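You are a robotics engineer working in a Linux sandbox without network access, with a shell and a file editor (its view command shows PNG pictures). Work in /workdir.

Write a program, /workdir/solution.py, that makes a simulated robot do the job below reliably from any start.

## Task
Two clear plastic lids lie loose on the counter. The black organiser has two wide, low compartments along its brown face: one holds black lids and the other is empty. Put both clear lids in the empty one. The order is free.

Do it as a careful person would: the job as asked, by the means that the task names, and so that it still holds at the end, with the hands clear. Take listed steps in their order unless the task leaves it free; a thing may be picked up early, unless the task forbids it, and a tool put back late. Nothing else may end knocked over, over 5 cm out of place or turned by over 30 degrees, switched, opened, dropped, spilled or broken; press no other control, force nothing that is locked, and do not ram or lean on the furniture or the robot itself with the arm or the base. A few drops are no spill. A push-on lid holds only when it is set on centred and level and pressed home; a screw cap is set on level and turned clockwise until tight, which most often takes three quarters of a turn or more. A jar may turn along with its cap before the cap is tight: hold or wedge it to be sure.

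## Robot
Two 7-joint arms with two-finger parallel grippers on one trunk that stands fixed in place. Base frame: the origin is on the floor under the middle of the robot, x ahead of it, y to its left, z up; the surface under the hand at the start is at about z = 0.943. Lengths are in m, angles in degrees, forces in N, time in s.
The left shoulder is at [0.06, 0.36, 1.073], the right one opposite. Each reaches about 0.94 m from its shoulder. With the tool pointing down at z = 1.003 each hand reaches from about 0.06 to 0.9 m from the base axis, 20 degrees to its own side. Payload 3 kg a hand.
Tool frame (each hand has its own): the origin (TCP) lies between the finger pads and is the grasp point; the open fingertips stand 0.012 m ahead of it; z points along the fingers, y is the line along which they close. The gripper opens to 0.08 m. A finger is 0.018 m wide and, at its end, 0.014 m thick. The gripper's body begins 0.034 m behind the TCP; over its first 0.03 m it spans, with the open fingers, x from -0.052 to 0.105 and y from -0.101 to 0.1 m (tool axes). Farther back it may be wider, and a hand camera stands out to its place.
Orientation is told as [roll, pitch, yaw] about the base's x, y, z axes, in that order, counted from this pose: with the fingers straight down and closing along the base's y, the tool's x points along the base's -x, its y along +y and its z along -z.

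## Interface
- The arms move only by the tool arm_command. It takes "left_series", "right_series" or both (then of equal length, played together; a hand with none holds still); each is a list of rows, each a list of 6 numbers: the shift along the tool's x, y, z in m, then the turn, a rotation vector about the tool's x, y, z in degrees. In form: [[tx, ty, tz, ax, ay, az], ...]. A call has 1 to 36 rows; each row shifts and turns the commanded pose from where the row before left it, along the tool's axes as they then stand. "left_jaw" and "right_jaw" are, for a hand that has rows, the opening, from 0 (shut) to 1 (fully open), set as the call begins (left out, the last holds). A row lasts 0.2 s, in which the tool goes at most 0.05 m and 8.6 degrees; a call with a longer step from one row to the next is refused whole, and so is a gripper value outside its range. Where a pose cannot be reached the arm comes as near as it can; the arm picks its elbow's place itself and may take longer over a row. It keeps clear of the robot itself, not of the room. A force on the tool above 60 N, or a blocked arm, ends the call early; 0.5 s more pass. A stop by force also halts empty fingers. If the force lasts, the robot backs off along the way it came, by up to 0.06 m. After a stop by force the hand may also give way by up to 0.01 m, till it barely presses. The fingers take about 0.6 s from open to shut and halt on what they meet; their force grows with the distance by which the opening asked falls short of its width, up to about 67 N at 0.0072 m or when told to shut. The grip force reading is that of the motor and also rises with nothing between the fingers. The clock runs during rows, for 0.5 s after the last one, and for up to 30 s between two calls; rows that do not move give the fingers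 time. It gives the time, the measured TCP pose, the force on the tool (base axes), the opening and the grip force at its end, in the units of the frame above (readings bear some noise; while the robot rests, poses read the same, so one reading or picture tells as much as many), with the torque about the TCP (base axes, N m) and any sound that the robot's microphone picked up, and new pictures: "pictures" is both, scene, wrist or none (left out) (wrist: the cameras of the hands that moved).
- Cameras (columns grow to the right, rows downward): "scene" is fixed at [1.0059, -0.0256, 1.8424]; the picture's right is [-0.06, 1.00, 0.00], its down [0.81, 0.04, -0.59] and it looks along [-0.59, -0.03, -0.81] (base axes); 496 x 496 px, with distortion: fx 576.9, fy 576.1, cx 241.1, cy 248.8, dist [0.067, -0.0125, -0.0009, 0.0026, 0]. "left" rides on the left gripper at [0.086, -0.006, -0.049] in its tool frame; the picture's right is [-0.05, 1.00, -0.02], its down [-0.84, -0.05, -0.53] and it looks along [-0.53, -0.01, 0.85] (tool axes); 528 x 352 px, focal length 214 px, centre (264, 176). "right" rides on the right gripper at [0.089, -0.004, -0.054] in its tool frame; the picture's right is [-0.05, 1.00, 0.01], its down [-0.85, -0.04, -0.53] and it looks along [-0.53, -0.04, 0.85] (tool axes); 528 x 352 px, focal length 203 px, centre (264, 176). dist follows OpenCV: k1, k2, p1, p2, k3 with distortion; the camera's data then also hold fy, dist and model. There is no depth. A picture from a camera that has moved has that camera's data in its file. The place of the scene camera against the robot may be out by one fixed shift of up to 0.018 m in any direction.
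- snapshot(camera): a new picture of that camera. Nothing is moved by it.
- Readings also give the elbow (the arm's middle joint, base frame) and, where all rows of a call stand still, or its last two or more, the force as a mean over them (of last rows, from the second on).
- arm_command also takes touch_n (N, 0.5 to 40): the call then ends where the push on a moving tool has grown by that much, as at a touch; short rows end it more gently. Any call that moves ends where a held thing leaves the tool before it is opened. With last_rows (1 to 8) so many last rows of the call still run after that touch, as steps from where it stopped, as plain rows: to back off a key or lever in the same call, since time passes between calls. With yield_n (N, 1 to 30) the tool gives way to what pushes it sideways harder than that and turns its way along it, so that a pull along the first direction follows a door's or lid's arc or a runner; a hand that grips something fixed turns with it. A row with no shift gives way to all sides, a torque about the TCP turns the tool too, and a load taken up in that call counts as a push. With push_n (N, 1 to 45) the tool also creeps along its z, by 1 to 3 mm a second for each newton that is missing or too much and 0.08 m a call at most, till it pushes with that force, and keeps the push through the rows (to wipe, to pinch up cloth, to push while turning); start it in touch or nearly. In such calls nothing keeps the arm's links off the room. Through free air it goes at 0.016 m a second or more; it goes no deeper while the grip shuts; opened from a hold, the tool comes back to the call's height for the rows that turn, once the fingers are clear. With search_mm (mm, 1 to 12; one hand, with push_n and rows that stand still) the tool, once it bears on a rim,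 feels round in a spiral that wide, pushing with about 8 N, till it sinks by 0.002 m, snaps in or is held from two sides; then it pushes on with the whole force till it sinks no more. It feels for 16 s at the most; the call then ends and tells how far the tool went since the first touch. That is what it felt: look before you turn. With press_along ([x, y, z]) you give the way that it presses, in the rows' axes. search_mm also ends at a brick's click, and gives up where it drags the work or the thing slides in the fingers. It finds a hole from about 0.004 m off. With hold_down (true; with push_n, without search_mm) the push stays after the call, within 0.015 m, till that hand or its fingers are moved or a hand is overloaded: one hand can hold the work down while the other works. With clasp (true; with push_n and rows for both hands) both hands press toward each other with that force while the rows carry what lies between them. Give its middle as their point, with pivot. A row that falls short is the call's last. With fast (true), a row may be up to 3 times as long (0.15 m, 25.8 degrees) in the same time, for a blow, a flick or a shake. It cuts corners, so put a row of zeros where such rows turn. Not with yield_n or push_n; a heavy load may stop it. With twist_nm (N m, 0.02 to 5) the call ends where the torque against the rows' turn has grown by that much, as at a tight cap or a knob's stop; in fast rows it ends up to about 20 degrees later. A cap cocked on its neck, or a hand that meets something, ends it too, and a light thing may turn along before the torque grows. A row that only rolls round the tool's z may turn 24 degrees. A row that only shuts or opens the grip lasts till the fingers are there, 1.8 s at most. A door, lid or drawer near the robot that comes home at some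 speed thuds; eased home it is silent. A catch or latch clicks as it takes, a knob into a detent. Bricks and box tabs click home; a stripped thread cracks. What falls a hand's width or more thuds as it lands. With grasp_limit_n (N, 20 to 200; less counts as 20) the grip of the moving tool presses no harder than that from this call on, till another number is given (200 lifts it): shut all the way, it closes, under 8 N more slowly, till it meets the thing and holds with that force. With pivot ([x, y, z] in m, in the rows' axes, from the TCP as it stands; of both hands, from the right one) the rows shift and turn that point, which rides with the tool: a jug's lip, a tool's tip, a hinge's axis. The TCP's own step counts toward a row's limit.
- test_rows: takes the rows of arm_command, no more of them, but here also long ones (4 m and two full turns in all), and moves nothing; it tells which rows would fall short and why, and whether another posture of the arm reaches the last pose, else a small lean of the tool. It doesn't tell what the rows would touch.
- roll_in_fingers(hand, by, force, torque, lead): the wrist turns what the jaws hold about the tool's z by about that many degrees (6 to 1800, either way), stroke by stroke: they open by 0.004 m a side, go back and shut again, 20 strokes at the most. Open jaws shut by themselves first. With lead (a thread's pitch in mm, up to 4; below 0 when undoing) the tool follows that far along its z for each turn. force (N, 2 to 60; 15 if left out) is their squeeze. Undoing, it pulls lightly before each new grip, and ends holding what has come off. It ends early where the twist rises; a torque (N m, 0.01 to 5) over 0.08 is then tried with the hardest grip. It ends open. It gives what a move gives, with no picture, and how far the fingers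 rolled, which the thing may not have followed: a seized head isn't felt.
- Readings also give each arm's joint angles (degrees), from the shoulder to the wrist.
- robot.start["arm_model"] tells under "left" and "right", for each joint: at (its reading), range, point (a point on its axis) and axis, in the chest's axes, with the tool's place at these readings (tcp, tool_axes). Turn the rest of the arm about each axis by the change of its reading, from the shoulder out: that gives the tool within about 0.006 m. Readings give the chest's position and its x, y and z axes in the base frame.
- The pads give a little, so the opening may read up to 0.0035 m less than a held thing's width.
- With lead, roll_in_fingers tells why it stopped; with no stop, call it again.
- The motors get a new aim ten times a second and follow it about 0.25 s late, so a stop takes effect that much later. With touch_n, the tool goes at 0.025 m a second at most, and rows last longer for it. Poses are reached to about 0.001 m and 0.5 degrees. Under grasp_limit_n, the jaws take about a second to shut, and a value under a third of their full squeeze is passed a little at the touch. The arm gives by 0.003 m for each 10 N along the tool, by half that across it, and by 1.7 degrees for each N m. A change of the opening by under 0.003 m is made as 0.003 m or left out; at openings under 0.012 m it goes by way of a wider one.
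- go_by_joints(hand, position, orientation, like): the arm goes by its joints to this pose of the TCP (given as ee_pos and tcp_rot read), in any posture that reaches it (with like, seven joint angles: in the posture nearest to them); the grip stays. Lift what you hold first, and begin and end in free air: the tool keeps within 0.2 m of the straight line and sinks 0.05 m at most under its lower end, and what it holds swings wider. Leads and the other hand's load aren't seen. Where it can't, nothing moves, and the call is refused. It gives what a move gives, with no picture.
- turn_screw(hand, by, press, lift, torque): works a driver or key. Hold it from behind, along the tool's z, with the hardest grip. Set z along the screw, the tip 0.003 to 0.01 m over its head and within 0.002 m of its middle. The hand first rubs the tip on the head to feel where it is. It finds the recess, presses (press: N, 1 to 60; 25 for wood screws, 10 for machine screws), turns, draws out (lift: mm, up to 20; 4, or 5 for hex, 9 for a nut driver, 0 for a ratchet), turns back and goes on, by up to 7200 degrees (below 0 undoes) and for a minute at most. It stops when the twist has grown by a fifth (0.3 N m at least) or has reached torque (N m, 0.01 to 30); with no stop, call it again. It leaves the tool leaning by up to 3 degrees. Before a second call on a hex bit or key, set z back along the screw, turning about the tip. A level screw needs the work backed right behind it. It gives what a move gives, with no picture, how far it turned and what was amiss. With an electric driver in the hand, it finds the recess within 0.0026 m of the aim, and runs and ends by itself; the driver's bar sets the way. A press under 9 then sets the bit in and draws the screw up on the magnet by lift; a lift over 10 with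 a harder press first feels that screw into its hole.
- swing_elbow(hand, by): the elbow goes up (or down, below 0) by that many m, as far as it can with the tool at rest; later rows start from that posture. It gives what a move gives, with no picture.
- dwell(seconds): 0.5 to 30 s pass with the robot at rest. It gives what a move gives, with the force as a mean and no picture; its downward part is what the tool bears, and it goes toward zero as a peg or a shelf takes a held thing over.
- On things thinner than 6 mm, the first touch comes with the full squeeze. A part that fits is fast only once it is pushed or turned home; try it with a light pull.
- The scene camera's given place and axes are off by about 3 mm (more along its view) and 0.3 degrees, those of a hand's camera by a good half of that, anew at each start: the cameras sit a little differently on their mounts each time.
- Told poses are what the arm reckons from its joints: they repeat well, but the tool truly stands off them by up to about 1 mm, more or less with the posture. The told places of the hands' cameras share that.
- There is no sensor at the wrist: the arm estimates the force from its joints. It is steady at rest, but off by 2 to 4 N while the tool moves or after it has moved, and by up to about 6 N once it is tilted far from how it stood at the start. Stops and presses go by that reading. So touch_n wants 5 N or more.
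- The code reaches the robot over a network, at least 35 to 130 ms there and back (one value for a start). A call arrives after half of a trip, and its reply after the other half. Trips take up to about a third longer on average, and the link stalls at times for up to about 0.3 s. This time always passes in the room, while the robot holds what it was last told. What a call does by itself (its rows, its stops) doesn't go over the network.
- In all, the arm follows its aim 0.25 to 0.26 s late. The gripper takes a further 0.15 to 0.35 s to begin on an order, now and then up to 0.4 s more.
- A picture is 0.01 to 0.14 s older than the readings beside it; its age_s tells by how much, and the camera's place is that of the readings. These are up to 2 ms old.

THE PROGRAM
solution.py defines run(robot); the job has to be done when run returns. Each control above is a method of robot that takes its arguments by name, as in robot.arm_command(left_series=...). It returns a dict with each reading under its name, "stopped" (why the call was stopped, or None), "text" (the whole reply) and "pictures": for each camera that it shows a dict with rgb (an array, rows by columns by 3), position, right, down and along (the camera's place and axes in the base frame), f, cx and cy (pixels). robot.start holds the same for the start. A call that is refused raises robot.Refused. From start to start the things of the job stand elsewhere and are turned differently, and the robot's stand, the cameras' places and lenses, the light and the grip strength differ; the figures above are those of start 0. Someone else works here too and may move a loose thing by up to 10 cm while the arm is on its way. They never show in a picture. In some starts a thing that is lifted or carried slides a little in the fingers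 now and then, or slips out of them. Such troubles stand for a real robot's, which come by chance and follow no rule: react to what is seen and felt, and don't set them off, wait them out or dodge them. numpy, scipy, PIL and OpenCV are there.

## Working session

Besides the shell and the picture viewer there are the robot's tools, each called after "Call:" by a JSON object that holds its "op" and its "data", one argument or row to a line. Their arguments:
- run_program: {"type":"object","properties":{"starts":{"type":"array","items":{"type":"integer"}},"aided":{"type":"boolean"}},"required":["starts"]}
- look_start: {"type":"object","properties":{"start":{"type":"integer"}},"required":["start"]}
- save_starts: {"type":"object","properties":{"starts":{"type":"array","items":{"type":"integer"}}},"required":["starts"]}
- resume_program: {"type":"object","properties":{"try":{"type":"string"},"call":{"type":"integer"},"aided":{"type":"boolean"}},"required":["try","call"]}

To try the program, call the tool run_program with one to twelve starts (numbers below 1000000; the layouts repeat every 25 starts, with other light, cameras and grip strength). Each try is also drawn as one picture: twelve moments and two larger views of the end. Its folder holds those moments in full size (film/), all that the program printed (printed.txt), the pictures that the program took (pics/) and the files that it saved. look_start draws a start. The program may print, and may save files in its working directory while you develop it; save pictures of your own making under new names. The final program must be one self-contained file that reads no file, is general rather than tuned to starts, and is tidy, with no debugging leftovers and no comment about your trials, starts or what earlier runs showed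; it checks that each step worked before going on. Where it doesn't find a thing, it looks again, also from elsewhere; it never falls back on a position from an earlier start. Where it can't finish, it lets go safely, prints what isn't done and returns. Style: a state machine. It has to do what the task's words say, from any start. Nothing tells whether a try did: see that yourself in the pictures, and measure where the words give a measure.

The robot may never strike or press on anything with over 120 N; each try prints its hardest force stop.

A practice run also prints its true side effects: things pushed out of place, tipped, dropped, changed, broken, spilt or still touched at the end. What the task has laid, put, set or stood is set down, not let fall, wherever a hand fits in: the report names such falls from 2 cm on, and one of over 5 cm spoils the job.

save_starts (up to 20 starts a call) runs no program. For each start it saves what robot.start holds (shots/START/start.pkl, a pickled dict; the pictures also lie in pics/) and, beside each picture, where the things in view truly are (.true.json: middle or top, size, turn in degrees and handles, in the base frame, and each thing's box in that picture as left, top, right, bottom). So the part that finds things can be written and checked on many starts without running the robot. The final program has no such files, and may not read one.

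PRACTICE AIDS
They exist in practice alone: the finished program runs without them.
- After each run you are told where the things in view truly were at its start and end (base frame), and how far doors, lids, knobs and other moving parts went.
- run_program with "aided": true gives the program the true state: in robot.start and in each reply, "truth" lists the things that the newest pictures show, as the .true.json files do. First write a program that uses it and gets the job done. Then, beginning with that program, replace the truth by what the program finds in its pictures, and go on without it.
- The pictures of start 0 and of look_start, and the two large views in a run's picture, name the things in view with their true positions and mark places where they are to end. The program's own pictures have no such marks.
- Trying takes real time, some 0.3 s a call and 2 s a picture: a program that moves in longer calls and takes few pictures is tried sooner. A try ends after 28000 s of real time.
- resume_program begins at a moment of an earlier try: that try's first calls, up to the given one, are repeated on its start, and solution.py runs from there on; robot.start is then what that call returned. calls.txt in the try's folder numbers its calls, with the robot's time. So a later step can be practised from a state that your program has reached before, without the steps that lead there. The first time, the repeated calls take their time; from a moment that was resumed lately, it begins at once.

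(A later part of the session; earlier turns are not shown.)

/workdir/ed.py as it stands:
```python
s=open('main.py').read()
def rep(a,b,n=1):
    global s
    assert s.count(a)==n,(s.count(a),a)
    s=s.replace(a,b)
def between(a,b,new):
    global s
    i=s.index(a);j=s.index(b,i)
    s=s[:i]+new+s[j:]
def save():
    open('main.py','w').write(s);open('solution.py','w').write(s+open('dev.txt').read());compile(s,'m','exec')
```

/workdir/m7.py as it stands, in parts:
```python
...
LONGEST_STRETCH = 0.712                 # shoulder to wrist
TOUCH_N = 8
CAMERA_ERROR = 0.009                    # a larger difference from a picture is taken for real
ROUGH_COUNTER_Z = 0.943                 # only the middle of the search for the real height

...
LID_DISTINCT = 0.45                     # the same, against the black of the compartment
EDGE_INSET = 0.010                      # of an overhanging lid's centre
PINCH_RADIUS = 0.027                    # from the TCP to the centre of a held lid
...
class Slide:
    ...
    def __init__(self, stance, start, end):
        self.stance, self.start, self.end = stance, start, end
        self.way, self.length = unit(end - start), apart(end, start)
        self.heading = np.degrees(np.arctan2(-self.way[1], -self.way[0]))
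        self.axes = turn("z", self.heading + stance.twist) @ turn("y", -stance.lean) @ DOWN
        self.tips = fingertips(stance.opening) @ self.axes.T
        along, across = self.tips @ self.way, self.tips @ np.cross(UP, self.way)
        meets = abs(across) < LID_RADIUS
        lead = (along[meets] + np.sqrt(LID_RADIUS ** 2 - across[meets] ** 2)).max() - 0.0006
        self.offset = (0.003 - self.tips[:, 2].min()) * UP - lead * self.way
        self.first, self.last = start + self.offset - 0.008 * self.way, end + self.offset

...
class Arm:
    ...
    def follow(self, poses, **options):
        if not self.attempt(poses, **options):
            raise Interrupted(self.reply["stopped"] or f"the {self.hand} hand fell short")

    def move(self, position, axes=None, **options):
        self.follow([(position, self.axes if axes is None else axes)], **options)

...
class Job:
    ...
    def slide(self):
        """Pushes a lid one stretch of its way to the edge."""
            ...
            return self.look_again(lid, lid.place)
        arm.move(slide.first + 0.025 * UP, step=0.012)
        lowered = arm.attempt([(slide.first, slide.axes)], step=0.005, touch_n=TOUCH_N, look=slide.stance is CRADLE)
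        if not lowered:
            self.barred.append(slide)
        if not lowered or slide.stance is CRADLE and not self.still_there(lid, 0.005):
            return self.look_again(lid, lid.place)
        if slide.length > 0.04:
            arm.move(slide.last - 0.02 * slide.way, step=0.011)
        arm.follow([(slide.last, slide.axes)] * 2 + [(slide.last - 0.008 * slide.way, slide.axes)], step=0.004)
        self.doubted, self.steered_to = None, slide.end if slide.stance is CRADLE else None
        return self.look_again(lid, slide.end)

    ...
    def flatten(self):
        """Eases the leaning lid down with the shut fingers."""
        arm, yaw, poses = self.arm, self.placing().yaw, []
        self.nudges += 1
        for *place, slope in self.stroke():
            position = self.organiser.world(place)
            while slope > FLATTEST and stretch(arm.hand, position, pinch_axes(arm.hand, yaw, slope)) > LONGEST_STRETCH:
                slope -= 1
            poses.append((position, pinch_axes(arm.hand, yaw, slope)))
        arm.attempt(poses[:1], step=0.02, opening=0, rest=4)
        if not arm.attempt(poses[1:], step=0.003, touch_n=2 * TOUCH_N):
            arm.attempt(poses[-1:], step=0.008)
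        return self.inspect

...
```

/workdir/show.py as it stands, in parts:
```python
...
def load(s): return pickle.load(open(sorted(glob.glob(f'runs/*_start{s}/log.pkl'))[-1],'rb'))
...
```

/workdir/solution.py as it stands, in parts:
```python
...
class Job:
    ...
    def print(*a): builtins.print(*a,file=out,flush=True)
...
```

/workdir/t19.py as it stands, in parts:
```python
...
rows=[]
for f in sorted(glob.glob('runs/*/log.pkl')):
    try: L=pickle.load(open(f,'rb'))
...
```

Call:
{"op": "run_program", "data": {
  "starts": [512,516],
  "aided": true
}}

```text
start 512: the program ran to its end; ended at 288 s after 114 calls; force stops 0; side effects: none; picture: runs/072_start512/film.png
truly, at the start (base frame, m): clear lid middle [0.63, -0.21, 0.955], turned 34.0 degrees; organiser front left bay top [0.848, -0.062, 0.95], turned -82.0 degrees; clear lid middle [0.701, -0.053, 0.955], turned 170.0 degrees
truly, at the end (base frame, m): clear lid middle [0.871, -0.058, 0.959], turned 47.0 degrees; organiser front left bay top [0.848, -0.062, 0.95], turned -82.0 degrees; clear lid middle [0.829, -0.062, 0.97], turned 179.0 degrees; clear plastic cup middle [0.569, -0.676, 0.998], turned 10.0 degrees; clear plastic cup middle [0.653, -0.574, 0.998], turned -139.0 degrees; paper cup middle [0.685, 0.483, 0.992], turned -44.0 degrees
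truly, parts that move: top counter chest drawer slides from 0 (shut) to 475 (open) mm: 0 at the start, 0 to 0 on the way, 0 at the end; second counter chest drawer slides from 0 (shut) to 475 (open) mm: 0 at the start, 0 to 0 on the way, 0 at the end
Done: both clear lids lie in the compartment that was empty.

start 516: the program ran to its end; ended at 288 s after 104 calls; force stops 0; side effects: none; picture: runs/072_start516/film.png
truly, at the start (base frame, m): clear lid middle [0.611, -0.369, 0.946], turned 57.0 degrees; organiser front left bay top [0.839, -0.117, 0.94], turned -105.0 degrees; clear lid middle [0.632, 0.113, 0.946], turned 119.0 degrees
truly, at the end (base frame, m): clear lid middle [0.82, -0.111, 0.957], turned 62.0 degrees; organiser front left bay top [0.839, -0.117, 0.94], turned -105.0 degrees; clear lid middle [0.829, -0.111, 0.95], turned 110.0 degrees; clear plastic cup middle [0.605, -0.534, 0.989], turned -49.0 degrees; clear plastic cup middle [0.477, -0.696, 0.989], turned -56.0 degrees; paper cup middle [0.622, 0.624, 0.982], turned -20.0 degrees; paper cup middle [0.697, 0.486, 0.982], turned -141.0 degrees
truly, parts that move: top counter chest drawer slides from 0 (shut) to 475 (open) mm: 0 at the start, 0 to 0 on the way, 0 at the end; second counter chest drawer slides from 0 (shut) to 475 (open) mm: 0 at the start, 0 to 0 on the way, 0 at the end
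Done: both clear lids lie in the compartment that was empty.
```

```bash
cd /workdir && cat > var.txt <<'E'
import numpy as np
def run(robot):
    for rows,kw in CALLS:
        r=robot.arm_command(right_series=[[x,0,z,0,0,0] for x,z in rows],pictures='wrist',**kw)
        l=[(t['centre'],t['tilt'],t['yaw']) for t in r.get('truth',[]) if t['name']=='clear lid' and t['centre'][0]<.6]
        print(r['right_ee_pos'],r['right_tcp_rot'],r['right_ft_force'],r['right_grip_width'],l,l and round(float(np.linalg.norm(np.subtract(l[0][0],r['right_ee_pos'])[:2])),4),r['stopped'])
        if not l or l[0][0][2]<.9: break
E
(cat var.txt; echo "CALLS=[([(.0034,0)]*6+[(0,0)],{})]") > solution.py
```

```text
(no output)
```

Call:
{"op": "resume_program", "data": {
  "try": "063_start512",
  "call": 86,
  "aided": true
}}

```text
start 512: the program ran to its end; ended at 207 s after 1 calls; force stops 0; side effects: clear lid on the floor; picture: runs/073_start512/film.png
truly, at the start (base frame, m): clear lid middle [0.63, -0.21, 0.955], turned 34.0 degrees; organiser front left bay top [0.848, -0.062, 0.95], turned -82.0 degrees; clear lid middle [0.701, -0.053, 0.955], turned 170.0 degrees
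truly, at the end (base frame, m): clear lid middle [0.838, -0.06, 0.959], turned 42.0 degrees; organiser front left bay top [0.848, -0.062, 0.95], turned -82.0 degrees; clear lid middle [0.345, -0.077, 0.015], turned 122.0 degrees; top counter chest drawer middle [0.578, 0.066, 0.809], slid to 0.0 (shut 0.0, open 0.475); second counter chest drawer middle [0.578, 0.066, 0.66], slid to 0.0 (shut 0.0, open 0.475); paper cup middle [0.685, 0.483, 0.992], turned -44.0 degrees
truly, parts that move: top counter chest drawer slides from 0 (shut) to 475 (open) mm: 0 at the start, 0 to 0 on the way, 0 at the end; second counter chest drawer slides from 0 (shut) to 475 (open) mm: 0 at the start, 0 to 0 on the way, 0 at the end
[0.3804, -0.0683, 0.9607] [-0.1, 0.0, 24.8] [0.5, 0.9, -1.1] 0.0438 [([0.345, -0.077, 0.015], 0, 122.0)] 0.0365 None
```

```bash
cd /workdir && (cat var.txt; echo "CALLS=[([(.001,0)]*10+[(0,0)],{})]*2") > solution.py
```

```text
(no output)
```

Call:
{"op": "resume_program", "data": {
  "try": "063_start512",
  "call": 86,
  "aided": true
}}

```text
start 512: the program ran to its end; ended at 210 s after 2 calls; force stops 0; side effects: the hand isn't clear of clear lid; picture: runs/074_start512/film.png
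truly, at the start (base frame, m): clear lid middle [0.63, -0.21, 0.955], turned 34.0 degrees; organiser front left bay top [0.848, -0.062, 0.95], turned -82.0 degrees; clear lid middle [0.701, -0.053, 0.955], turned 170.0 degrees
truly, at the end (base frame, m): clear lid middle [0.838, -0.06, 0.959], turned 42.0 degrees; organiser front left bay top [0.848, -0.062, 0.95], turned -82.0 degrees; clear lid middle [0.334, -0.09, 0.955], turned 171.0 degrees; top counter chest drawer middle [0.578, 0.066, 0.809], slid to 0.0 (shut 0.0, open 0.475); second counter chest drawer middle [0.578, 0.066, 0.66], slid to 0.0 (shut 0.0, open 0.475); paper cup middle [0.685, 0.483, 0.992], turned -44.0 degrees
truly, parts that move: top counter chest drawer slides from 0 (shut) to 475 (open) mm: 0 at the start, 0 to 0 on the way, 0 at the end; second counter chest drawer slides from 0 (shut) to 475 (open) mm: 0 at the start, 0 to 0 on the way, 0 at the end
[0.3899, -0.0637, 0.9612] [-0.1, 0.0, 24.8] [-1.6, 1.7, -0.9] 0.0438 [([0.343, -0.085, 0.955], 0, 171.0)] 0.0515 None
[0.3805, -0.0681, 0.9607] [-0.1, 0.0, 24.8] [-1.1, 1.6, -0.9] 0.0438 [([0.334, -0.09, 0.955], 0, 171.0)] 0.0514 None
```

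```bash
cd /workdir && (cat var.txt; echo "CALLS=[([(.004,0)]*5+[(0,0)],{})]") > solution.py
```

```text
(no output)
```

Call:
{"op": "resume_program", "data": {
  "try": "063_start512",
  "call": 86,
  "aided": true
}}

```text
start 512: the program ran to its end; ended at 207 s after 1 calls; force stops 0; side effects: the hand isn't clear of clear lid; picture: runs/075_start512/film.png
truly, at the start (base frame, m): clear lid middle [0.63, -0.21, 0.955], turned 34.0 degrees; organiser front left bay top [0.848, -0.062, 0.95], turned -82.0 degrees; clear lid middle [0.701, -0.053, 0.955], turned 170.0 degrees
truly, at the end (base frame, m): clear lid middle [0.838, -0.06, 0.959], turned 42.0 degrees; organiser front left bay top [0.848, -0.062, 0.95], turned -82.0 degrees; clear lid middle [0.334, -0.09, 0.955], turned 170.0 degrees; top counter chest drawer middle [0.578, 0.066, 0.809], slid to 0.0 (shut 0.0, open 0.475); second counter chest drawer middle [0.578, 0.066, 0.66], slid to 0.0 (shut 0.0, open 0.475); paper cup middle [0.685, 0.483, 0.992], turned -44.0 degrees
truly, parts that move: top counter chest drawer slides from 0 (shut) to 475 (open) mm: 0 at the start, 0 to 0 on the way, 0 at the end; second counter chest drawer slides from 0 (shut) to 475 (open) mm: 0 at the start, 0 to 0 on the way, 0 at the end
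[0.3809, -0.0685, 0.9608] [-0.1, 0.0, 24.8] [0.5, 1.7, -0.8] 0.0438 [([0.334, -0.09, 0.955], 0, 170.0)] 0.0516 None
```

```bash
cd /workdir && (cat var.txt; echo "CALLS=[([(.0029,0)]*7+[(0,0)],{})]") > solution.py
```

```text
(no output)
```

Call:
{"op": "resume_program", "data": {
  "try": "063_start512",
  "call": 86,
  "aided": true
}}

```text
start 512: the program ran to its end; ended at 207 s after 1 calls; force stops 0; side effects: the hand isn't clear of clear lid; picture: runs/076_start512/film.png
truly, at the start (base frame, m): clear lid middle [0.63, -0.21, 0.955], turned 34.0 degrees; organiser front left bay top [0.848, -0.062, 0.95], turned -82.0 degrees; clear lid middle [0.701, -0.053, 0.955], turned 170.0 degrees
truly, at the end (base frame, m): clear lid middle [0.838, -0.06, 0.959], turned 42.0 degrees; organiser front left bay top [0.848, -0.062, 0.95], turned -82.0 degrees; clear lid middle [0.335, -0.09, 0.955], turned 171.0 degrees; top counter chest drawer middle [0.578, 0.066, 0.809], slid to 0.0 (shut 0.0, open 0.475); second counter chest drawer middle [0.578, 0.066, 0.66], slid to 0.0 (shut 0.0, open 0.475); paper cup middle [0.685, 0.483, 0.992], turned -44.0 degrees
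truly, parts that move: top counter chest drawer slides from 0 (shut) to 475 (open) mm: 0 at the start, 0 to 0 on the way, 0 at the end; second counter chest drawer slides from 0 (shut) to 475 (open) mm: 0 at the start, 0 to 0 on the way, 0 at the end
[0.381, -0.0686, 0.9611] [-0.1, 0.0, 24.8] [-0.4, 1.0, -0.9] 0.0438 [([0.335, -0.09, 0.955], 0, 171.0)] 0.0507 None
```

```bash
cd /workdir && cp main.py solution.py
```

```text
(no output)
```

```bash
cd /workdir && cmp main.py m7.py && python3 - <<'E'
from ed import *
rep('''TOUCH_N = 8
''','''TOUCH_N = 8
JAM_N = 16
''')
rep('''EDGE_INSET = 0.010 ''','''PUSH_HEIGHT = 0.002                     # of the fingertips; much higher, they ride up on the rim
EDGE_INSET = 0.010 ''')
rep('(0.003 - self.tips[:, 2].min())','(PUSH_HEIGHT - self.tips[:, 2].min())')
rep('''            arm.move(slide.last - 0.02 * slide.way, step=0.011)
        arm.follow([(slide.last, slide.axes)] * 2 + [(slide.last - 0.008 * slide.way, slide.axes)], step=0.004)
''','''            arm.move(slide.last - 0.02 * slide.way, step=0.011, touch_n=JAM_N)
        arm.follow([(slide.last - back * slide.way, slide.axes) for back in (0, 0, 0.008)], step=0.004, touch_n=JAM_N)
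''')
rep('touch_n=2 * TOUCH_N','touch_n=JAM_N')
save()
E
diff m7.py main.py; awk 'length>120' main.py | wc -l
```

```text
23a24
> JAM_N = 16
33a35
> PUSH_HEIGHT = 0.002                     # of the fingertips; much higher, they ride up on the rim
552c554
<         self.offset = (0.003 - self.tips[:, 2].min()) * UP - lead * self.way
---
>         self.offset = (PUSH_HEIGHT - self.tips[:, 2].min()) * UP - lead * self.way
1042,1043c1044,1045
<             arm.move(slide.last - 0.02 * slide.way, step=0.011)
<         arm.follow([(slide.last, slide.axes)] * 2 + [(slide.last - 0.008 * slide.way, slide.axes)], step=0.004)
---
>             arm.move(slide.last - 0.02 * slide.way, step=0.011, touch_n=JAM_N)
>         arm.follow([(slide.last - back * slide.way, slide.axes) for back in (0, 0, 0.008)], step=0.004, touch_n=JAM_N)
1163c1165
<         if not arm.attempt(poses[1:], step=0.003, touch_n=2 * TOUCH_N):
---
>         if not arm.attempt(poses[1:], step=0.003, touch_n=JAM_N):
0
```

Call:
{"op": "run_program", "data": {
  "starts": [512,516,417,349,222,524,518,521],
  "aided": true
}}

```text
start 512: the program ran to its end; ended at 293 s after 110 calls; force stops 0; side effects: none; picture: runs/077_start512/film.png
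truly, at the start (base frame, m): clear lid middle [0.63, -0.21, 0.955], turned 34.0 degrees; organiser front left bay top [0.848, -0.062, 0.95], turned -82.0 degrees; clear lid middle [0.701, -0.053, 0.955], turned 170.0 degrees
truly, at the end (base frame, m): clear lid middle [0.874, -0.062, 0.959], turned 72.0 degrees; organiser front left bay top [0.848, -0.062, 0.95], turned -82.0 degrees; clear lid middle [0.827, -0.063, 0.97], turned 178.0 degrees; clear plastic cup middle [0.569, -0.676, 0.998], turned 10.0 degrees; clear plastic cup middle [0.653, -0.574, 0.998], turned -139.0 degrees; paper cup middle [0.685, 0.483, 0.992], turned -44.0 degrees
truly, parts that move: top counter chest drawer slides from 0 (shut) to 475 (open) mm: 0 at the start, 0 to 0 on the way, 0 at the end; second counter chest drawer slides from 0 (shut) to 475 (open) mm: 0 at the start, 0 to 0 on the way, 0 at the end
Done: both clear lids lie in the compartment that was empty.

start 516: the program ran to its end; ended at 297 s after 98 calls; force stops 0; side effects: none; picture: runs/077_start516/film.png
truly, at the start (base frame, m): clear lid middle [0.611, -0.369, 0.946], turned 57.0 degrees; organiser front left bay top [0.839, -0.117, 0.94], turned -105.0 degrees; clear lid middle [0.632, 0.113, 0.946], turned 119.0 degrees
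truly, at the end (base frame, m): clear lid middle [0.827, -0.109, 0.955], turned 44.0 degrees; organiser front left bay top [0.839, -0.117, 0.94], turned -105.0 degrees; clear lid middle [0.826, -0.109, 0.95], turned 110.0 degrees; clear plastic cup middle [0.605, -0.534, 0.989], turned -49.0 degrees; clear plastic cup middle [0.477, -0.696, 0.989], turned -56.0 degrees; paper cup middle [0.622, 0.624, 0.982], turned -20.0 degrees; paper cup middle [0.697, 0.486, 0.982], turned -141.0 degrees
truly, parts that move: top counter chest drawer slides from 0 (shut) to 475 (open) mm: 0 at the start, 0 to 0 on the way, 0 at the end; second counter chest drawer slides from 0 (shut) to 475 (open) mm: 0 at the start, 0 to 0 on the way, 0 at the end
Done: both clear lids lie in the compartment that was empty.

start 417: the program ran to its end; ended at 295 s after 110 calls; force stops 0; side effects: none; picture: runs/077_start417/film.png
truly, at the start (base frame, m): clear lid middle [0.646, -0.269, 0.941], turned -46.0 degrees; organiser front left bay top [0.881, -0.02, 0.935], turned -72.0 degrees; clear lid middle [0.69, 0.159, 0.941], turned 134.0 degrees; clear plastic cup middle [0.662, -0.443, 0.984], turned -146.0 degrees; clear plastic cup middle [0.693, -0.612, 0.984], turned -63.0 degrees; clear plastic cup middle [0.531, -0.633, 0.984], turned -37.0 degrees
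truly, at the end (base frame, m): clear lid middle [0.863, -0.02, 0.953], turned -23.0 degrees; organiser front left bay top [0.881, -0.02, 0.935], turned -72.0 degrees; clear lid middle [0.872, -0.018, 0.945], turned 147.0 degrees; clear plastic cup middle [0.531, -0.633, 0.984], turned -37.0 degrees; clear plastic cup middle [0.662, -0.443, 0.984], turned -146.0 degrees
truly, parts that move: top counter chest drawer slides from 0 (shut) to 475 (open) mm: 0 at the start, 0 to 0 on the way, 0 at the end; second counter chest drawer slides from 0 (shut) to 475 (open) mm: 0 at the start, 0 to 0 on the way, 0 at the end
Done: both clear lids lie in the compartment that was empty.

start 349: the program ran to its end; ended at 298 s after 101 calls; force stops 0; side effects: none; picture: runs/077_start349/film.png
truly, at the start (base frame, m): clear lid middle [0.763, 0.194, 0.951], turned 124.0 degrees; organiser front left bay top [0.935, 0.151, 0.945], turned -99.0 degrees; clear lid middle [0.663, 0.339, 0.951], turned 86.0 degrees
truly, at the end (base frame, m): clear lid middle [0.913, 0.154, 0.966], turned 114.0 degrees; organiser front left bay top [0.935, 0.151, 0.945], turned -99.0 degrees; clear lid middle [0.951, 0.144, 0.955], turned 75.0 degrees; clear plastic cup middle [0.549, -0.489, 0.994], turned -25.0 degrees; clear plastic cup middle [0.663, -0.448, 0.994], turned -35.0 degrees
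truly, parts that move: top counter chest drawer slides from 0 (shut) to 475 (open) mm: 0 at the start, 0 to 0 on the way, 0 at the end; second counter chest drawer slides from 0 (shut) to 475 (open) mm: 0 at the start, 0 to 0 on the way, 0 at the end
Done: both clear lids lie in the compartment that was empty.

start 222: the program ran to its end; ended at 290 s after 102 calls; force stops 0; side effects: none; picture: runs/077_start222/film.png
truly, at the start (base frame, m): clear lid middle [0.521, -0.154, 0.949], turned 150.0 degrees; organiser front left bay top [0.776, 0.131, 0.944], turned -88.0 degrees; clear lid middle [0.489, 0.246, 0.949], turned -6.0 degrees; black lid middle [0.769, -0.013, 1.033], turned -111.0 degrees
truly, at the end (base frame, m): clear lid middle [0.783, 0.135, 0.953], turned 155.0 degrees; organiser front left bay top [0.776, 0.131, 0.944], turned -88.0 degrees; clear lid middle [0.76, 0.13, 0.964], turned -9.0 degrees; clear plastic cup middle [0.494, -0.565, 0.993], turned 35.0 degrees; clear plastic cup middle [0.632, -0.405, 0.993], turned -103.0 degrees
truly, parts that move: top counter chest drawer slides from 0 (shut) to 475 (open) mm: 0 at the start, 0 to 0 on the way, 0 at the end; second counter chest drawer slides from 0 (shut) to 475 (open) mm: 0 at the start, 0 to 0 on the way, 0 at the end
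Done: both clear lids lie in the compartment that was empty.

start 524: the program ran to its end; ended at 298 s after 102 calls; force stops 0; side effects: none; picture: runs/077_start524/film.png
truly, at the start (base frame, m): clear lid middle [0.763, 0.194, 0.951], turned 124.0 degrees; organiser front left bay top [0.935, 0.151, 0.945], turned -99.0 degrees; clear lid middle [0.663, 0.339, 0.951], turned 86.0 degrees; paper cup middle [0.695, 0.612, 0.987], turned -97.0 degrees
truly, at the end (base frame, m): clear lid middle [0.92, 0.155, 0.96], turned 115.0 degrees; organiser front left bay top [0.935, 0.151, 0.945], turned -99.0 degrees; clear lid middle [0.92, 0.155, 0.955], turned 70.0 degrees; clear plastic cup middle [0.549, -0.489, 0.994], turned -25.0 degrees; clear plastic cup middle [0.663, -0.448, 0.994], turned -35.0 degrees
truly, parts that move: top counter chest drawer slides from 0 (shut) to 475 (open) mm: 0 at the start, 0 to 0 on the way, 0 at the end; second counter chest drawer slides from 0 (shut) to 475 (open) mm: 0 at the start, 0 to 0 on the way, 0 at the end
Done: both clear lids lie in the compartment that was empty.

start 518: the program ran to its end; ended at 313 s after 110 calls; force stops 0; side effects: none; picture: runs/077_start518/film.png
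truly, at the start (base frame, m): clear lid middle [0.629, -0.226, 0.954], turned -59.0 degrees; organiser front left bay top [0.94, -0.054, 0.948], turned -110.0 degrees; clear lid middle [0.778, -0.036, 0.954], turned 53.0 degrees; black lid middle [0.88, -0.185, 1.037], turned -133.0 degrees; black lid middle [0.88, -0.185, 1.029], turned 81.0 degrees
truly, at the end (base frame, m): clear lid middle [0.96, -0.05, 0.958], turned -36.0 degrees; organiser front left bay top [0.94, -0.054, 0.948], turned -110.0 degrees; clear lid middle [0.922, -0.044, 0.969], turned 37.0 degrees; clear plastic cup middle [0.6, -0.589, 0.997], turned -75.0 degrees; clear plastic cup middle [0.472, -0.718, 0.997], turned 2.0 degrees
truly, parts that move: top counter chest drawer slides from 0 (shut) to 475 (open) mm: 0 at the start, 0 to 0 on the way, 0 at the end; second counter chest drawer slides from 0 (shut) to 475 (open) mm: 0 at the start, 0 to 0 on the way, 0 at the end
Done: both clear lids lie in the compartment that was empty.

start 521: the program ran to its end; ended at 279 s after 104 calls; force stops 0; side effects: none; picture: runs/077_start521/film.png
truly, at the start (base frame, m): clear lid middle [0.666, -0.193, 0.946], turned -157.0 degrees; organiser front left bay top [0.818, -0.089, 0.94], turned -69.0 degrees; clear lid middle [0.622, -0.032, 0.946], turned -78.0 degrees
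truly, at the end (base frame, m): clear lid middle [0.796, -0.093, 0.961], turned -148.0 degrees; organiser front left bay top [0.818, -0.089, 0.94], turned -69.0 degrees; clear lid middle [0.837, -0.081, 0.95], turned -45.0 degrees; clear plastic cup middle [0.595, -0.493, 0.989], turned -71.0 degrees; clear plastic cup middle [0.536, -0.649, 0.989], turned -15.0 degrees; clear plastic cup middle [0.679, -0.586, 0.989], turned -53.0 degrees
truly, parts that move: top counter chest drawer slides from 0 (shut) to 475 (open) mm: 0 at the start, 0 to 0 on the way, 0 at the end; second counter chest drawer slides from 0 (shut) to 475 (open) mm: 0 at the start, 0 to 0 on the way, 0 at the end
Done: both clear lids lie in the compartment that was empty.
```

```bash
cd /workdir && cp main.py solution.py && sed "s#runs/\*/log#runs/077*/log#" t19.py > t21.py && python3 t21.py; grep -H -E "call|recover" runs/077*/trace.txt | cut -c1-220; grep -c slide runs/077*/trace.txt | tr '\n' ' '
```

```text
33 [-1.4   -1.368 -1.3   -0.5   -0.1    0.2    1.04   1.304  1.4  ]
tip z start [1.2  1.56 2.4  3.04 3.2 ] end [1.4  1.82 2.4  3.1  3.2 ] drift [-0.8  -0.62  0.2   0.7   0.8 ]
runs/077_start417/trace.txt:   call 24 [('stopped in row 4 (left hand)', "the force on the tool changed by as much as was asked; the commanded pose now lies on the row's line, as far along as the tool got")]
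runs/077_start222/trace.txt:5 runs/077_start349/trace.txt:6 runs/077_start417/trace.txt:6 runs/077_start512/trace.txt:6 runs/077_start516/trace.txt:4 runs/077_start518/trace.txt:7 runs/077_start521/trace.txt:5 runs/077_start524/trace.txt:6 
```

```bash
cd /workdir && cmp main.py solution.py && cp main.py m8.py; head -12 runs/077_start417/trace.txt | cut -c1-170; python3 - <<'E'
import pickle
L=pickle.load(open('runs/077_start417/log.pkl','rb'))
for s,r in L:
    if 22<=r['call']<=25: print(r['call'],s,r['left_ee_pos'],r['left_tcp_rot'],r['left_ft_force'],r['left_grip_width'],r['left_joint angles'],[t['centre'] for t in r.get('truth',[]) if t['name']=='clear lid' and r.get('pictures')])
E
```

```text
0 survey l  [[0.65, -0.27], [0.69, 0.16]]  fit 0.48[2 1] fit 0.52[ 3 -3] fit 0.04[-5 -1] fit 0.06[-5  0]
3 measure l   
14 locate r  [([0.2871, -0.2696], '', 0.72, 0.0011)] 
17 locate l  [([0.3311, 0.1589], '', 0.76, 0.0008)] 
   call 24 [('stopped in row 4 (left hand)', "the force on the tool changed by as much as was asked; the commanded pose now lies on the row's line, as far along as the to
20 slide l    19 0.208 fit 0.59[0 1]
24 locate l  [([0.2871, -0.2696], '', 0.72, 0.0011)] 
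25 locate l  [([0.3981, 0.1779], '', 0.75, 0.0008)] 
26 slide l    19 0.277 fit 0.56[0 1] fit 0.36[0 0]
32 locate l  [([0.1365, 0.09], '', 0.71, 0.0002)] 
33 slide l    0 0.126 fit 0.54[1 0] fit 0.36[1 0]
39 locate l  [([0.0106, 0.0904], '', 0.74, 0.0004)] 
22 slide [0.746, 0.1786, 1.0064] [0.2, 0.0, 19.4] [-0.8, -0.7, -0.8] 0.044 [6.8, 32.6, 10.5, 82.0, -6.3, 66.1, 37.7] [[0.646, -0.269, 0.941], [0.69, 0.159, 0.941]]
23 slide [0.7466, 0.1789, 0.971] [0.2, 0.0, 19.4] [0.2, -1.5, 1.3] 0.044 [6.9, 34.6, 10.1, 84.2, -6.7, 62.0, 37.8] []
24 slide [0.7472, 0.1785, 0.9635] [0.0, -0.1, 19.4] [-0.8, 0.4, 2.1] 0.044 [7.0, 35.0, 10.0, 84.7, -6.7, 60.8, 37.9] [[0.646, -0.269, 0.941], [0.757, 0.178, 0.941]]
25 locate [0.6458, 0.1598, 1.0717] [-0.2, 0.0, 0.0] [-0.1, -1.6, 0.7] 0.0799 [5.4, 12.6, 14.6, 102.5, -3.2, 65.3, 21.0] [[0.646, -0.269, 0.941], [0.757, 0.178, 0.941]]
```

Call:
{"op": "run_program", "data": {
  "starts": [600,601,602,603,604,605,606,607,608,609,610,611]
}}

```text
start 600: the program ran to its end; ended at 291 s after 104 calls; force stops 0; side effects: none; picture: runs/078_start600/film.png
truly, at the start (base frame, m): clear lid middle [0.563, -0.234, 0.952], turned -61.0 degrees; organiser front left bay top [0.733, -0.016, 0.947], turned -99.0 degrees; clear lid middle [0.571, 0.155, 0.952], turned 103.0 degrees; black lid middle [0.698, -0.155, 1.035], turned -122.0 degrees; black lid middle [0.698, -0.155, 1.027], turned 92.0 degrees; black lid middle [0.698, -0.155, 1.019], turned -9.0 degrees; black lid middle [0.698, -0.155, 1.011], turned 137.0 degrees
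truly, at the end (base frame, m): clear lid middle [0.715, -0.012, 0.967], turned -64.0 degrees; organiser front left bay top [0.733, -0.016, 0.947], turned -99.0 degrees; clear lid middle [0.738, -0.014, 0.956], turned 90.0 degrees; clear plastic cup middle [0.502, -0.564, 0.995], turned -129.0 degrees; clear plastic cup middle [0.392, -0.66, 0.995], turned -14.0 degrees; clear plastic cup middle [0.56, -0.728, 0.995], turned -89.0 degrees
truly, parts that move: top counter chest drawer slides from 0 (shut) to 475 (open) mm: 0 at the start, 0 to 0 on the way, 0 at the end; second counter chest drawer slides from 0 (shut) to 475 (open) mm: 0 at the start, 0 to 0 on the way, 0 at the end
Done: both clear lids lie in the compartment that was empty.

start 601: the program ran to its end; ended at 289 s after 99 calls; force stops 0; side effects: none; picture: runs/078_start601/film.png
truly, at the start (base frame, m): clear lid middle [0.488, -0.219, 0.955], turned -150.0 degrees; organiser front left bay top [0.904, -0.014, 0.949], turned -88.0 degrees; clear lid middle [0.555, -0.068, 0.955], turned -176.0 degrees
truly, at the end (base frame, m): clear lid middle [0.884, -0.014, 0.97], turned -150.0 degrees; organiser front left bay top [0.904, -0.014, 0.949], turned -88.0 degrees; clear lid middle [0.912, -0.008, 0.959], turned -165.0 degrees; clear plastic cup middle [0.455, -0.691, 0.998], turned -21.0 degrees; clear plastic cup middle [0.612, -0.596, 0.998], turned -132.0 degrees; paper cup middle [0.644, 0.48, 0.992], turned -47.0 degrees; paper cup middle [0.628, 0.647, 0.992], turned 26.0 degrees
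truly, parts that move: top counter chest drawer slides from 0 (shut) to 475 (open) mm: 0 at the start, 0 to 0 on the way, 0 at the end; second counter chest drawer slides from 0 (shut) to 475 (open) mm: 0 at the start, 0 to 0 on the way, 0 at the end
Done: both clear lids lie in the compartment that was empty.

start 602: the program ran to its end; ended at 299 s after 109 calls; force stops 0; side effects: none; picture: runs/078_start602/film.png
truly, at the start (base frame, m): clear lid middle [0.558, -0.168, 0.951], turned -172.0 degrees; organiser front left bay top [0.762, 0.025, 0.945], turned -95.0 degrees; clear lid middle [0.557, 0.119, 0.951], turned 57.0 degrees
truly, at the end (base frame, m): clear lid middle [0.745, 0.03, 0.962], turned -172.0 degrees; organiser front left bay top [0.762, 0.025, 0.945], turned -95.0 degrees; clear lid middle [0.751, 0.028, 0.955], turned 53.0 degrees; clear plastic cup middle [0.437, -0.644, 0.994], turned -39.0 degrees; clear plastic cup middle [0.565, -0.525, 0.994], turned -106.0 degrees; clear plastic cup middle [0.629, -0.643, 0.994], turned -74.0 degrees
truly, parts that move: top counter chest drawer slides from 0 (shut) to 475 (open) mm: 0 at the start, 0 to 0 on the way, 0 at the end; second counter chest drawer slides from 0 (shut) to 475 (open) mm: 0 at the start, 0 to 0 on the way, 0 at the end
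Done: both clear lids lie in the compartment that was empty.

start 603: the program ran to its end; ended at 296 s after 102 calls; force stops 0; side effects: none; picture: runs/078_start603/film.png
truly, at the start (base frame, m): clear lid middle [0.648, -0.084, 0.957], turned 88.0 degrees; organiser front left bay top [0.87, 0.189, 0.951], turned -81.0 degrees; clear lid middle [0.588, 0.107, 0.957], turned -29.0 degrees
truly, at the end (base frame, m): clear lid middle [0.875, 0.178, 0.961], turned 60.0 degrees; organiser front left bay top [0.87, 0.189, 0.951], turned -81.0 degrees; clear lid middle [0.85, 0.188, 0.972], turned -26.0 degrees; clear plastic cup middle [0.479, -0.617, 1.0], turned -63.0 degrees; clear plastic cup middle [0.586, -0.467, 1.0], turned -43.0 degrees; lid middle [0.671, -0.747, 1.157], turned -90.0 degrees
truly, parts that move: top counter chest drawer slides from 0 (shut) to 475 (open) mm: 0 at the start, 0 to 0 on the way, 0 at the end; second counter chest drawer slides from 0 (shut) to 475 (open) mm: 0 at the start, 0 to 0 on the way, 0 at the end
Done: both clear lids lie in the compartment that was empty.

start 604: the program ran to its end; ended at 321 s after 117 calls; force stops 0; side effects: none; picture: runs/078_start604/film.png
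truly, at the start (base frame, m): clear lid middle [0.638, -0.023, 0.946], turned -123.0 degrees; organiser front left bay top [0.878, 0.122, 0.94], turned -85.0 degrees; clear lid middle [0.655, 0.116, 0.946], turned -60.0 degrees
truly, at the end (base frame, m): clear lid middle [0.866, 0.121, 0.955], turned -121.0 degrees; organiser front left bay top [0.878, 0.122, 0.94], turned -85.0 degrees; clear lid middle [0.866, 0.121, 0.95], turned -56.0 degrees; clear plastic cup middle [0.523, -0.642, 0.989], turned 7.0 degrees; clear plastic cup middle [0.668, -0.543, 0.989], turned -98.0 degrees
truly, parts that move: top counter chest drawer slides from 0 (shut) to 475 (open) mm: 0 at the start, 0 to 0 on the way, 0 at the end; second counter chest drawer slides from 0 (shut) to 475 (open) mm: 0 at the start, 0 to 0 on the way, 0 at the end
Done: both clear lids lie in the compartment that was empty.

start 605: the program ran to its end; ended at 264 s after 92 calls; force stops 0; side effects: none; picture: runs/078_start605/film.png
truly, at the start (base frame, m): clear lid middle [0.527, -0.186, 0.954], turned -31.0 degrees; organiser front left bay top [0.692, -0.029, 0.948], turned -92.0 degrees; clear lid middle [0.38, 0.078, 0.954], turned -90.0 degrees; black lid middle [0.674, -0.172, 1.037], turned -115.0 degrees; black lid middle [0.674, -0.171, 1.029], turned 99.0 degrees; black lid middle [0.674, -0.171, 1.021], turned -2.0 degrees; black lid middle [0.674, -0.171, 1.013], turned 144.0 degrees; black lid middle [0.674, -0.171, 1.005], turned -25.0 degrees
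truly, at the end (base frame, m): clear lid middle [0.669, -0.025, 0.969], turned -37.0 degrees; organiser front left bay top [0.692, -0.029, 0.948], turned -92.0 degrees; clear lid middle [0.716, -0.026, 0.958], turned -81.0 degrees; clear plastic cup middle [0.48, -0.634, 0.997], turned -71.0 degrees; clear plastic cup middle [0.583, -0.564, 0.997], turned -80.0 degrees; paper cup middle [0.658, 0.596, 0.99], turned -31.0 degrees
truly, parts that move: top counter chest drawer slides from 0 (shut) to 475 (open) mm: 0 at the start, 0 to 0 on the way, 0 at the end; second counter chest drawer slides from 0 (shut) to 475 (open) mm: 0 at the start, 0 to 0 on the way, 0 at the end
Done: both clear lids lie in the compartment that was empty.

start 606: the program ran to its end; ended at 300 s after 110 calls; force stops 0; side effects: none; picture: runs/078_start606/film.png
truly, at the start (base frame, m): clear lid middle [0.552, -0.22, 0.95], turned 52.0 degrees; organiser front left bay top [0.873, 0.114, 0.944], turned -105.0 degrees; clear lid middle [0.562, 0.146, 0.95], turned 83.0 degrees
truly, at the end (base frame, m): clear lid middle [0.862, 0.116, 0.962], turned 38.0 degrees; organiser front left bay top [0.873, 0.114, 0.944], turned -105.0 degrees; clear lid middle [0.869, 0.123, 0.954], turned 63.0 degrees; clear plastic cup middle [0.503, -0.547, 0.993], turned 17.0 degrees; clear plastic cup middle [0.669, -0.424, 0.993], turned -105.0 degrees; paper cup middle [0.677, 0.584, 0.986], turned -76.0 degrees
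truly, parts that move: top counter chest drawer slides from 0 (shut) to 475 (open) mm: 0 at the start, 0 to 0 on the way, 0 at the end; second counter chest drawer slides from 0 (shut) to 475 (open) mm: 0 at the start, 0 to 0 on the way, 0 at the end
Done: both clear lids lie in the compartment that was empty.

start 607: the program ran to its end; ended at 276 s after 98 calls; force stops 0; side effects: none; picture: runs/078_start607/film.png
truly, at the start (base frame, m): clear lid middle [0.505, -0.051, 0.947], turned -23.0 degrees; organiser front left bay top [0.671, 0.092, 0.941], turned -80.0 degrees; clear lid middle [0.508, 0.309, 0.947], turned -131.0 degrees; paper cup middle [0.801, 0.078, 1.108], turned -177.0 degrees; paper cup middle [0.801, 0.078, 1.099], turned -154.0 degrees; paper cup middle [0.801, 0.078, 1.089], turned -132.0 degrees; black lid middle [0.685, -0.051, 1.03], turned -102.0 degrees; paper cup middle [0.801, 0.078, 1.08], turned -109.0 degrees; black lid middle [0.685, -0.051, 1.022], turned 111.0 degrees; black lid middle [0.684, -0.051, 1.014], turned 10.0 degrees; black lid middle [0.684, -0.05, 1.006], turned 157.0 degrees; black lid middle [0.684, -0.05, 0.998], turned -12.0 degrees
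truly, at the end (base frame, m): clear lid middle [0.698, 0.104, 0.951], turned -25.0 degrees; organiser front left bay top [0.671, 0.092, 0.941], turned -80.0 degrees; clear lid middle [0.65, 0.087, 0.962], turned -117.0 degrees; clear plastic cup middle [0.553, -0.561, 0.99], turned -41.0 degrees; clear plastic cup middle [0.696, -0.415, 0.99], turned -47.0 degrees
truly, parts that move: top counter chest drawer slides from 0 (shut) to 475 (open) mm: 0 at the start, 0 to 0 on the way, 0 at the end; second counter chest drawer slides from 0 (shut) to 475 (open) mm: 0 at the start, 0 to 0 on the way, 0 at the end
Done: both clear lids lie in the compartment that was empty.

start 608: the program ran to its end; ended at 299 s after 105 calls; force stops 0; side effects: none; picture: runs/078_start608/film.png
truly, at the start (base frame, m): clear lid middle [0.559, -0.036, 0.943], turned -68.0 degrees; organiser front left bay top [0.821, 0.2, 0.938], turned -90.0 degrees; clear lid middle [0.647, 0.149, 0.943], turned -40.0 degrees
truly, at the end (base frame, m): clear lid middle [0.802, 0.203, 0.947], turned -75.0 degrees; organiser front left bay top [0.821, 0.2, 0.938], turned -90.0 degrees; clear lid middle [0.811, 0.202, 0.955], turned -55.0 degrees; paper cup middle [0.573, 0.546, 0.98], turned -123.0 degrees; clear plastic cup middle [0.507, -0.666, 0.987], turned -55.0 degrees; clear plastic cup middle [0.676, -0.498, 0.987], turned -85.0 degrees
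truly, parts that move: top counter chest drawer slides from 0 (shut) to 475 (open) mm: 0 at the start, 0 to 0 on the way, 0 at the end; second counter chest drawer slides from 0 (shut) to 475 (open) mm: 0 at the start, 0 to 0 on the way, 0 at the end
Done: both clear lids lie in the compartment that was empty.

start 609: the program ran to its end; ended at 283 s after 91 calls; force stops 0; side effects: none; picture: runs/078_start609/film.png
truly, at the start (base frame, m): clear lid middle [0.621, 0.143, 0.941], turned 1.0 degrees; organiser front left bay top [0.855, 0.127, 0.936], turned -108.0 degrees; clear lid middle [0.623, 0.261, 0.941], turned -162.0 degrees; paper cup middle [0.671, 0.574, 0.978], turned -108.0 degrees
truly, at the end (base frame, m): clear lid middle [0.85, 0.129, 0.945], turned -21.0 degrees; organiser front left bay top [0.855, 0.127, 0.936], turned -108.0 degrees; clear lid middle [0.837, 0.135, 0.955], turned -172.0 degrees; clear plastic cup middle [0.478, -0.54, 0.984], turned -57.0 degrees; clear plastic cup middle [0.578, -0.486, 0.984], turned -64.0 degrees; clear plastic cup middle [0.655, -0.573, 0.984], turned -40.0 degrees
truly, parts that move: second counter chest drawer slides from 0 (shut) to 475 (open) mm: 0 at the start, 0 to 0 on the way, 0 at the end; top counter chest drawer slides from 0 (shut) to 475 (open) mm: 0 at the start, 0 to 0 on the way, 0 at the end
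Done: both clear lids lie in the compartment that was empty.

start 610: the program ran to its end; ended at 288 s after 106 calls; force stops 0; side effects: none; picture: runs/078_start610/film.png
truly, at the start (base frame, m): clear lid middle [0.568, -0.024, 0.947], turned 136.0 degrees; organiser front left bay top [0.733, 0.075, 0.941], turned -73.0 degrees; clear lid middle [0.46, 0.256, 0.947], turned 81.0 degrees
truly, at the end (base frame, m): clear lid middle [0.747, 0.09, 0.951], turned 142.0 degrees; organiser front left bay top [0.733, 0.075, 0.941], turned -73.0 degrees; clear lid middle [0.711, 0.073, 0.962], turned 97.0 degrees; clear plastic cup middle [0.474, -0.591, 0.99], turned -56.0 degrees; clear plastic cup middle [0.6, -0.423, 0.99], turned -90.0 degrees; clear plastic cup middle [0.649, -0.607, 0.99], turned -1.0 degrees
truly, parts that move: second counter chest drawer slides from 0 (shut) to 475 (open) mm: 0 at the start, 0 to 0 on the way, 0 at the end; top counter chest drawer slides from 0 (shut) to 475 (open) mm: 0 at the start, 0 to 0 on the way, 0 at the end
Done: both clear lids lie in the compartment that was empty.

start 611: the program ran to its end; ended at 287 s after 96 calls; force stops 0; side effects: none; picture: runs/078_start611/film.png
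truly, at the start (base frame, m): clear lid middle [0.568, 0.02, 0.944], turned -81.0 degrees; organiser front left bay top [0.908, 0.043, 0.939], turned -115.0 degrees; clear lid middle [0.767, 0.191, 0.944], turned -58.0 degrees
truly, at the end (base frame, m): clear lid middle [0.895, 0.048, 0.948], turned -102.0 degrees; organiser front left bay top [0.908, 0.043, 0.939], turned -115.0 degrees; clear lid middle [0.894, 0.051, 0.955], turned -81.0 degrees; clear plastic cup middle [0.522, -0.582, 0.988], turned -152.0 degrees; clear plastic cup middle [0.45, -0.696, 0.988], turned -33.0 degrees
truly, parts that move: top counter chest drawer slides from 0 (shut) to 475 (open) mm: 0 at the start, 0 to 0 on the way, 0 at the end; second counter chest drawer slides from 0 (shut) to 475 (open) mm: 0 at the start, 0 to 0 on the way, 0 at the end
Done: both clear lids lie in the compartment that was empty.
```

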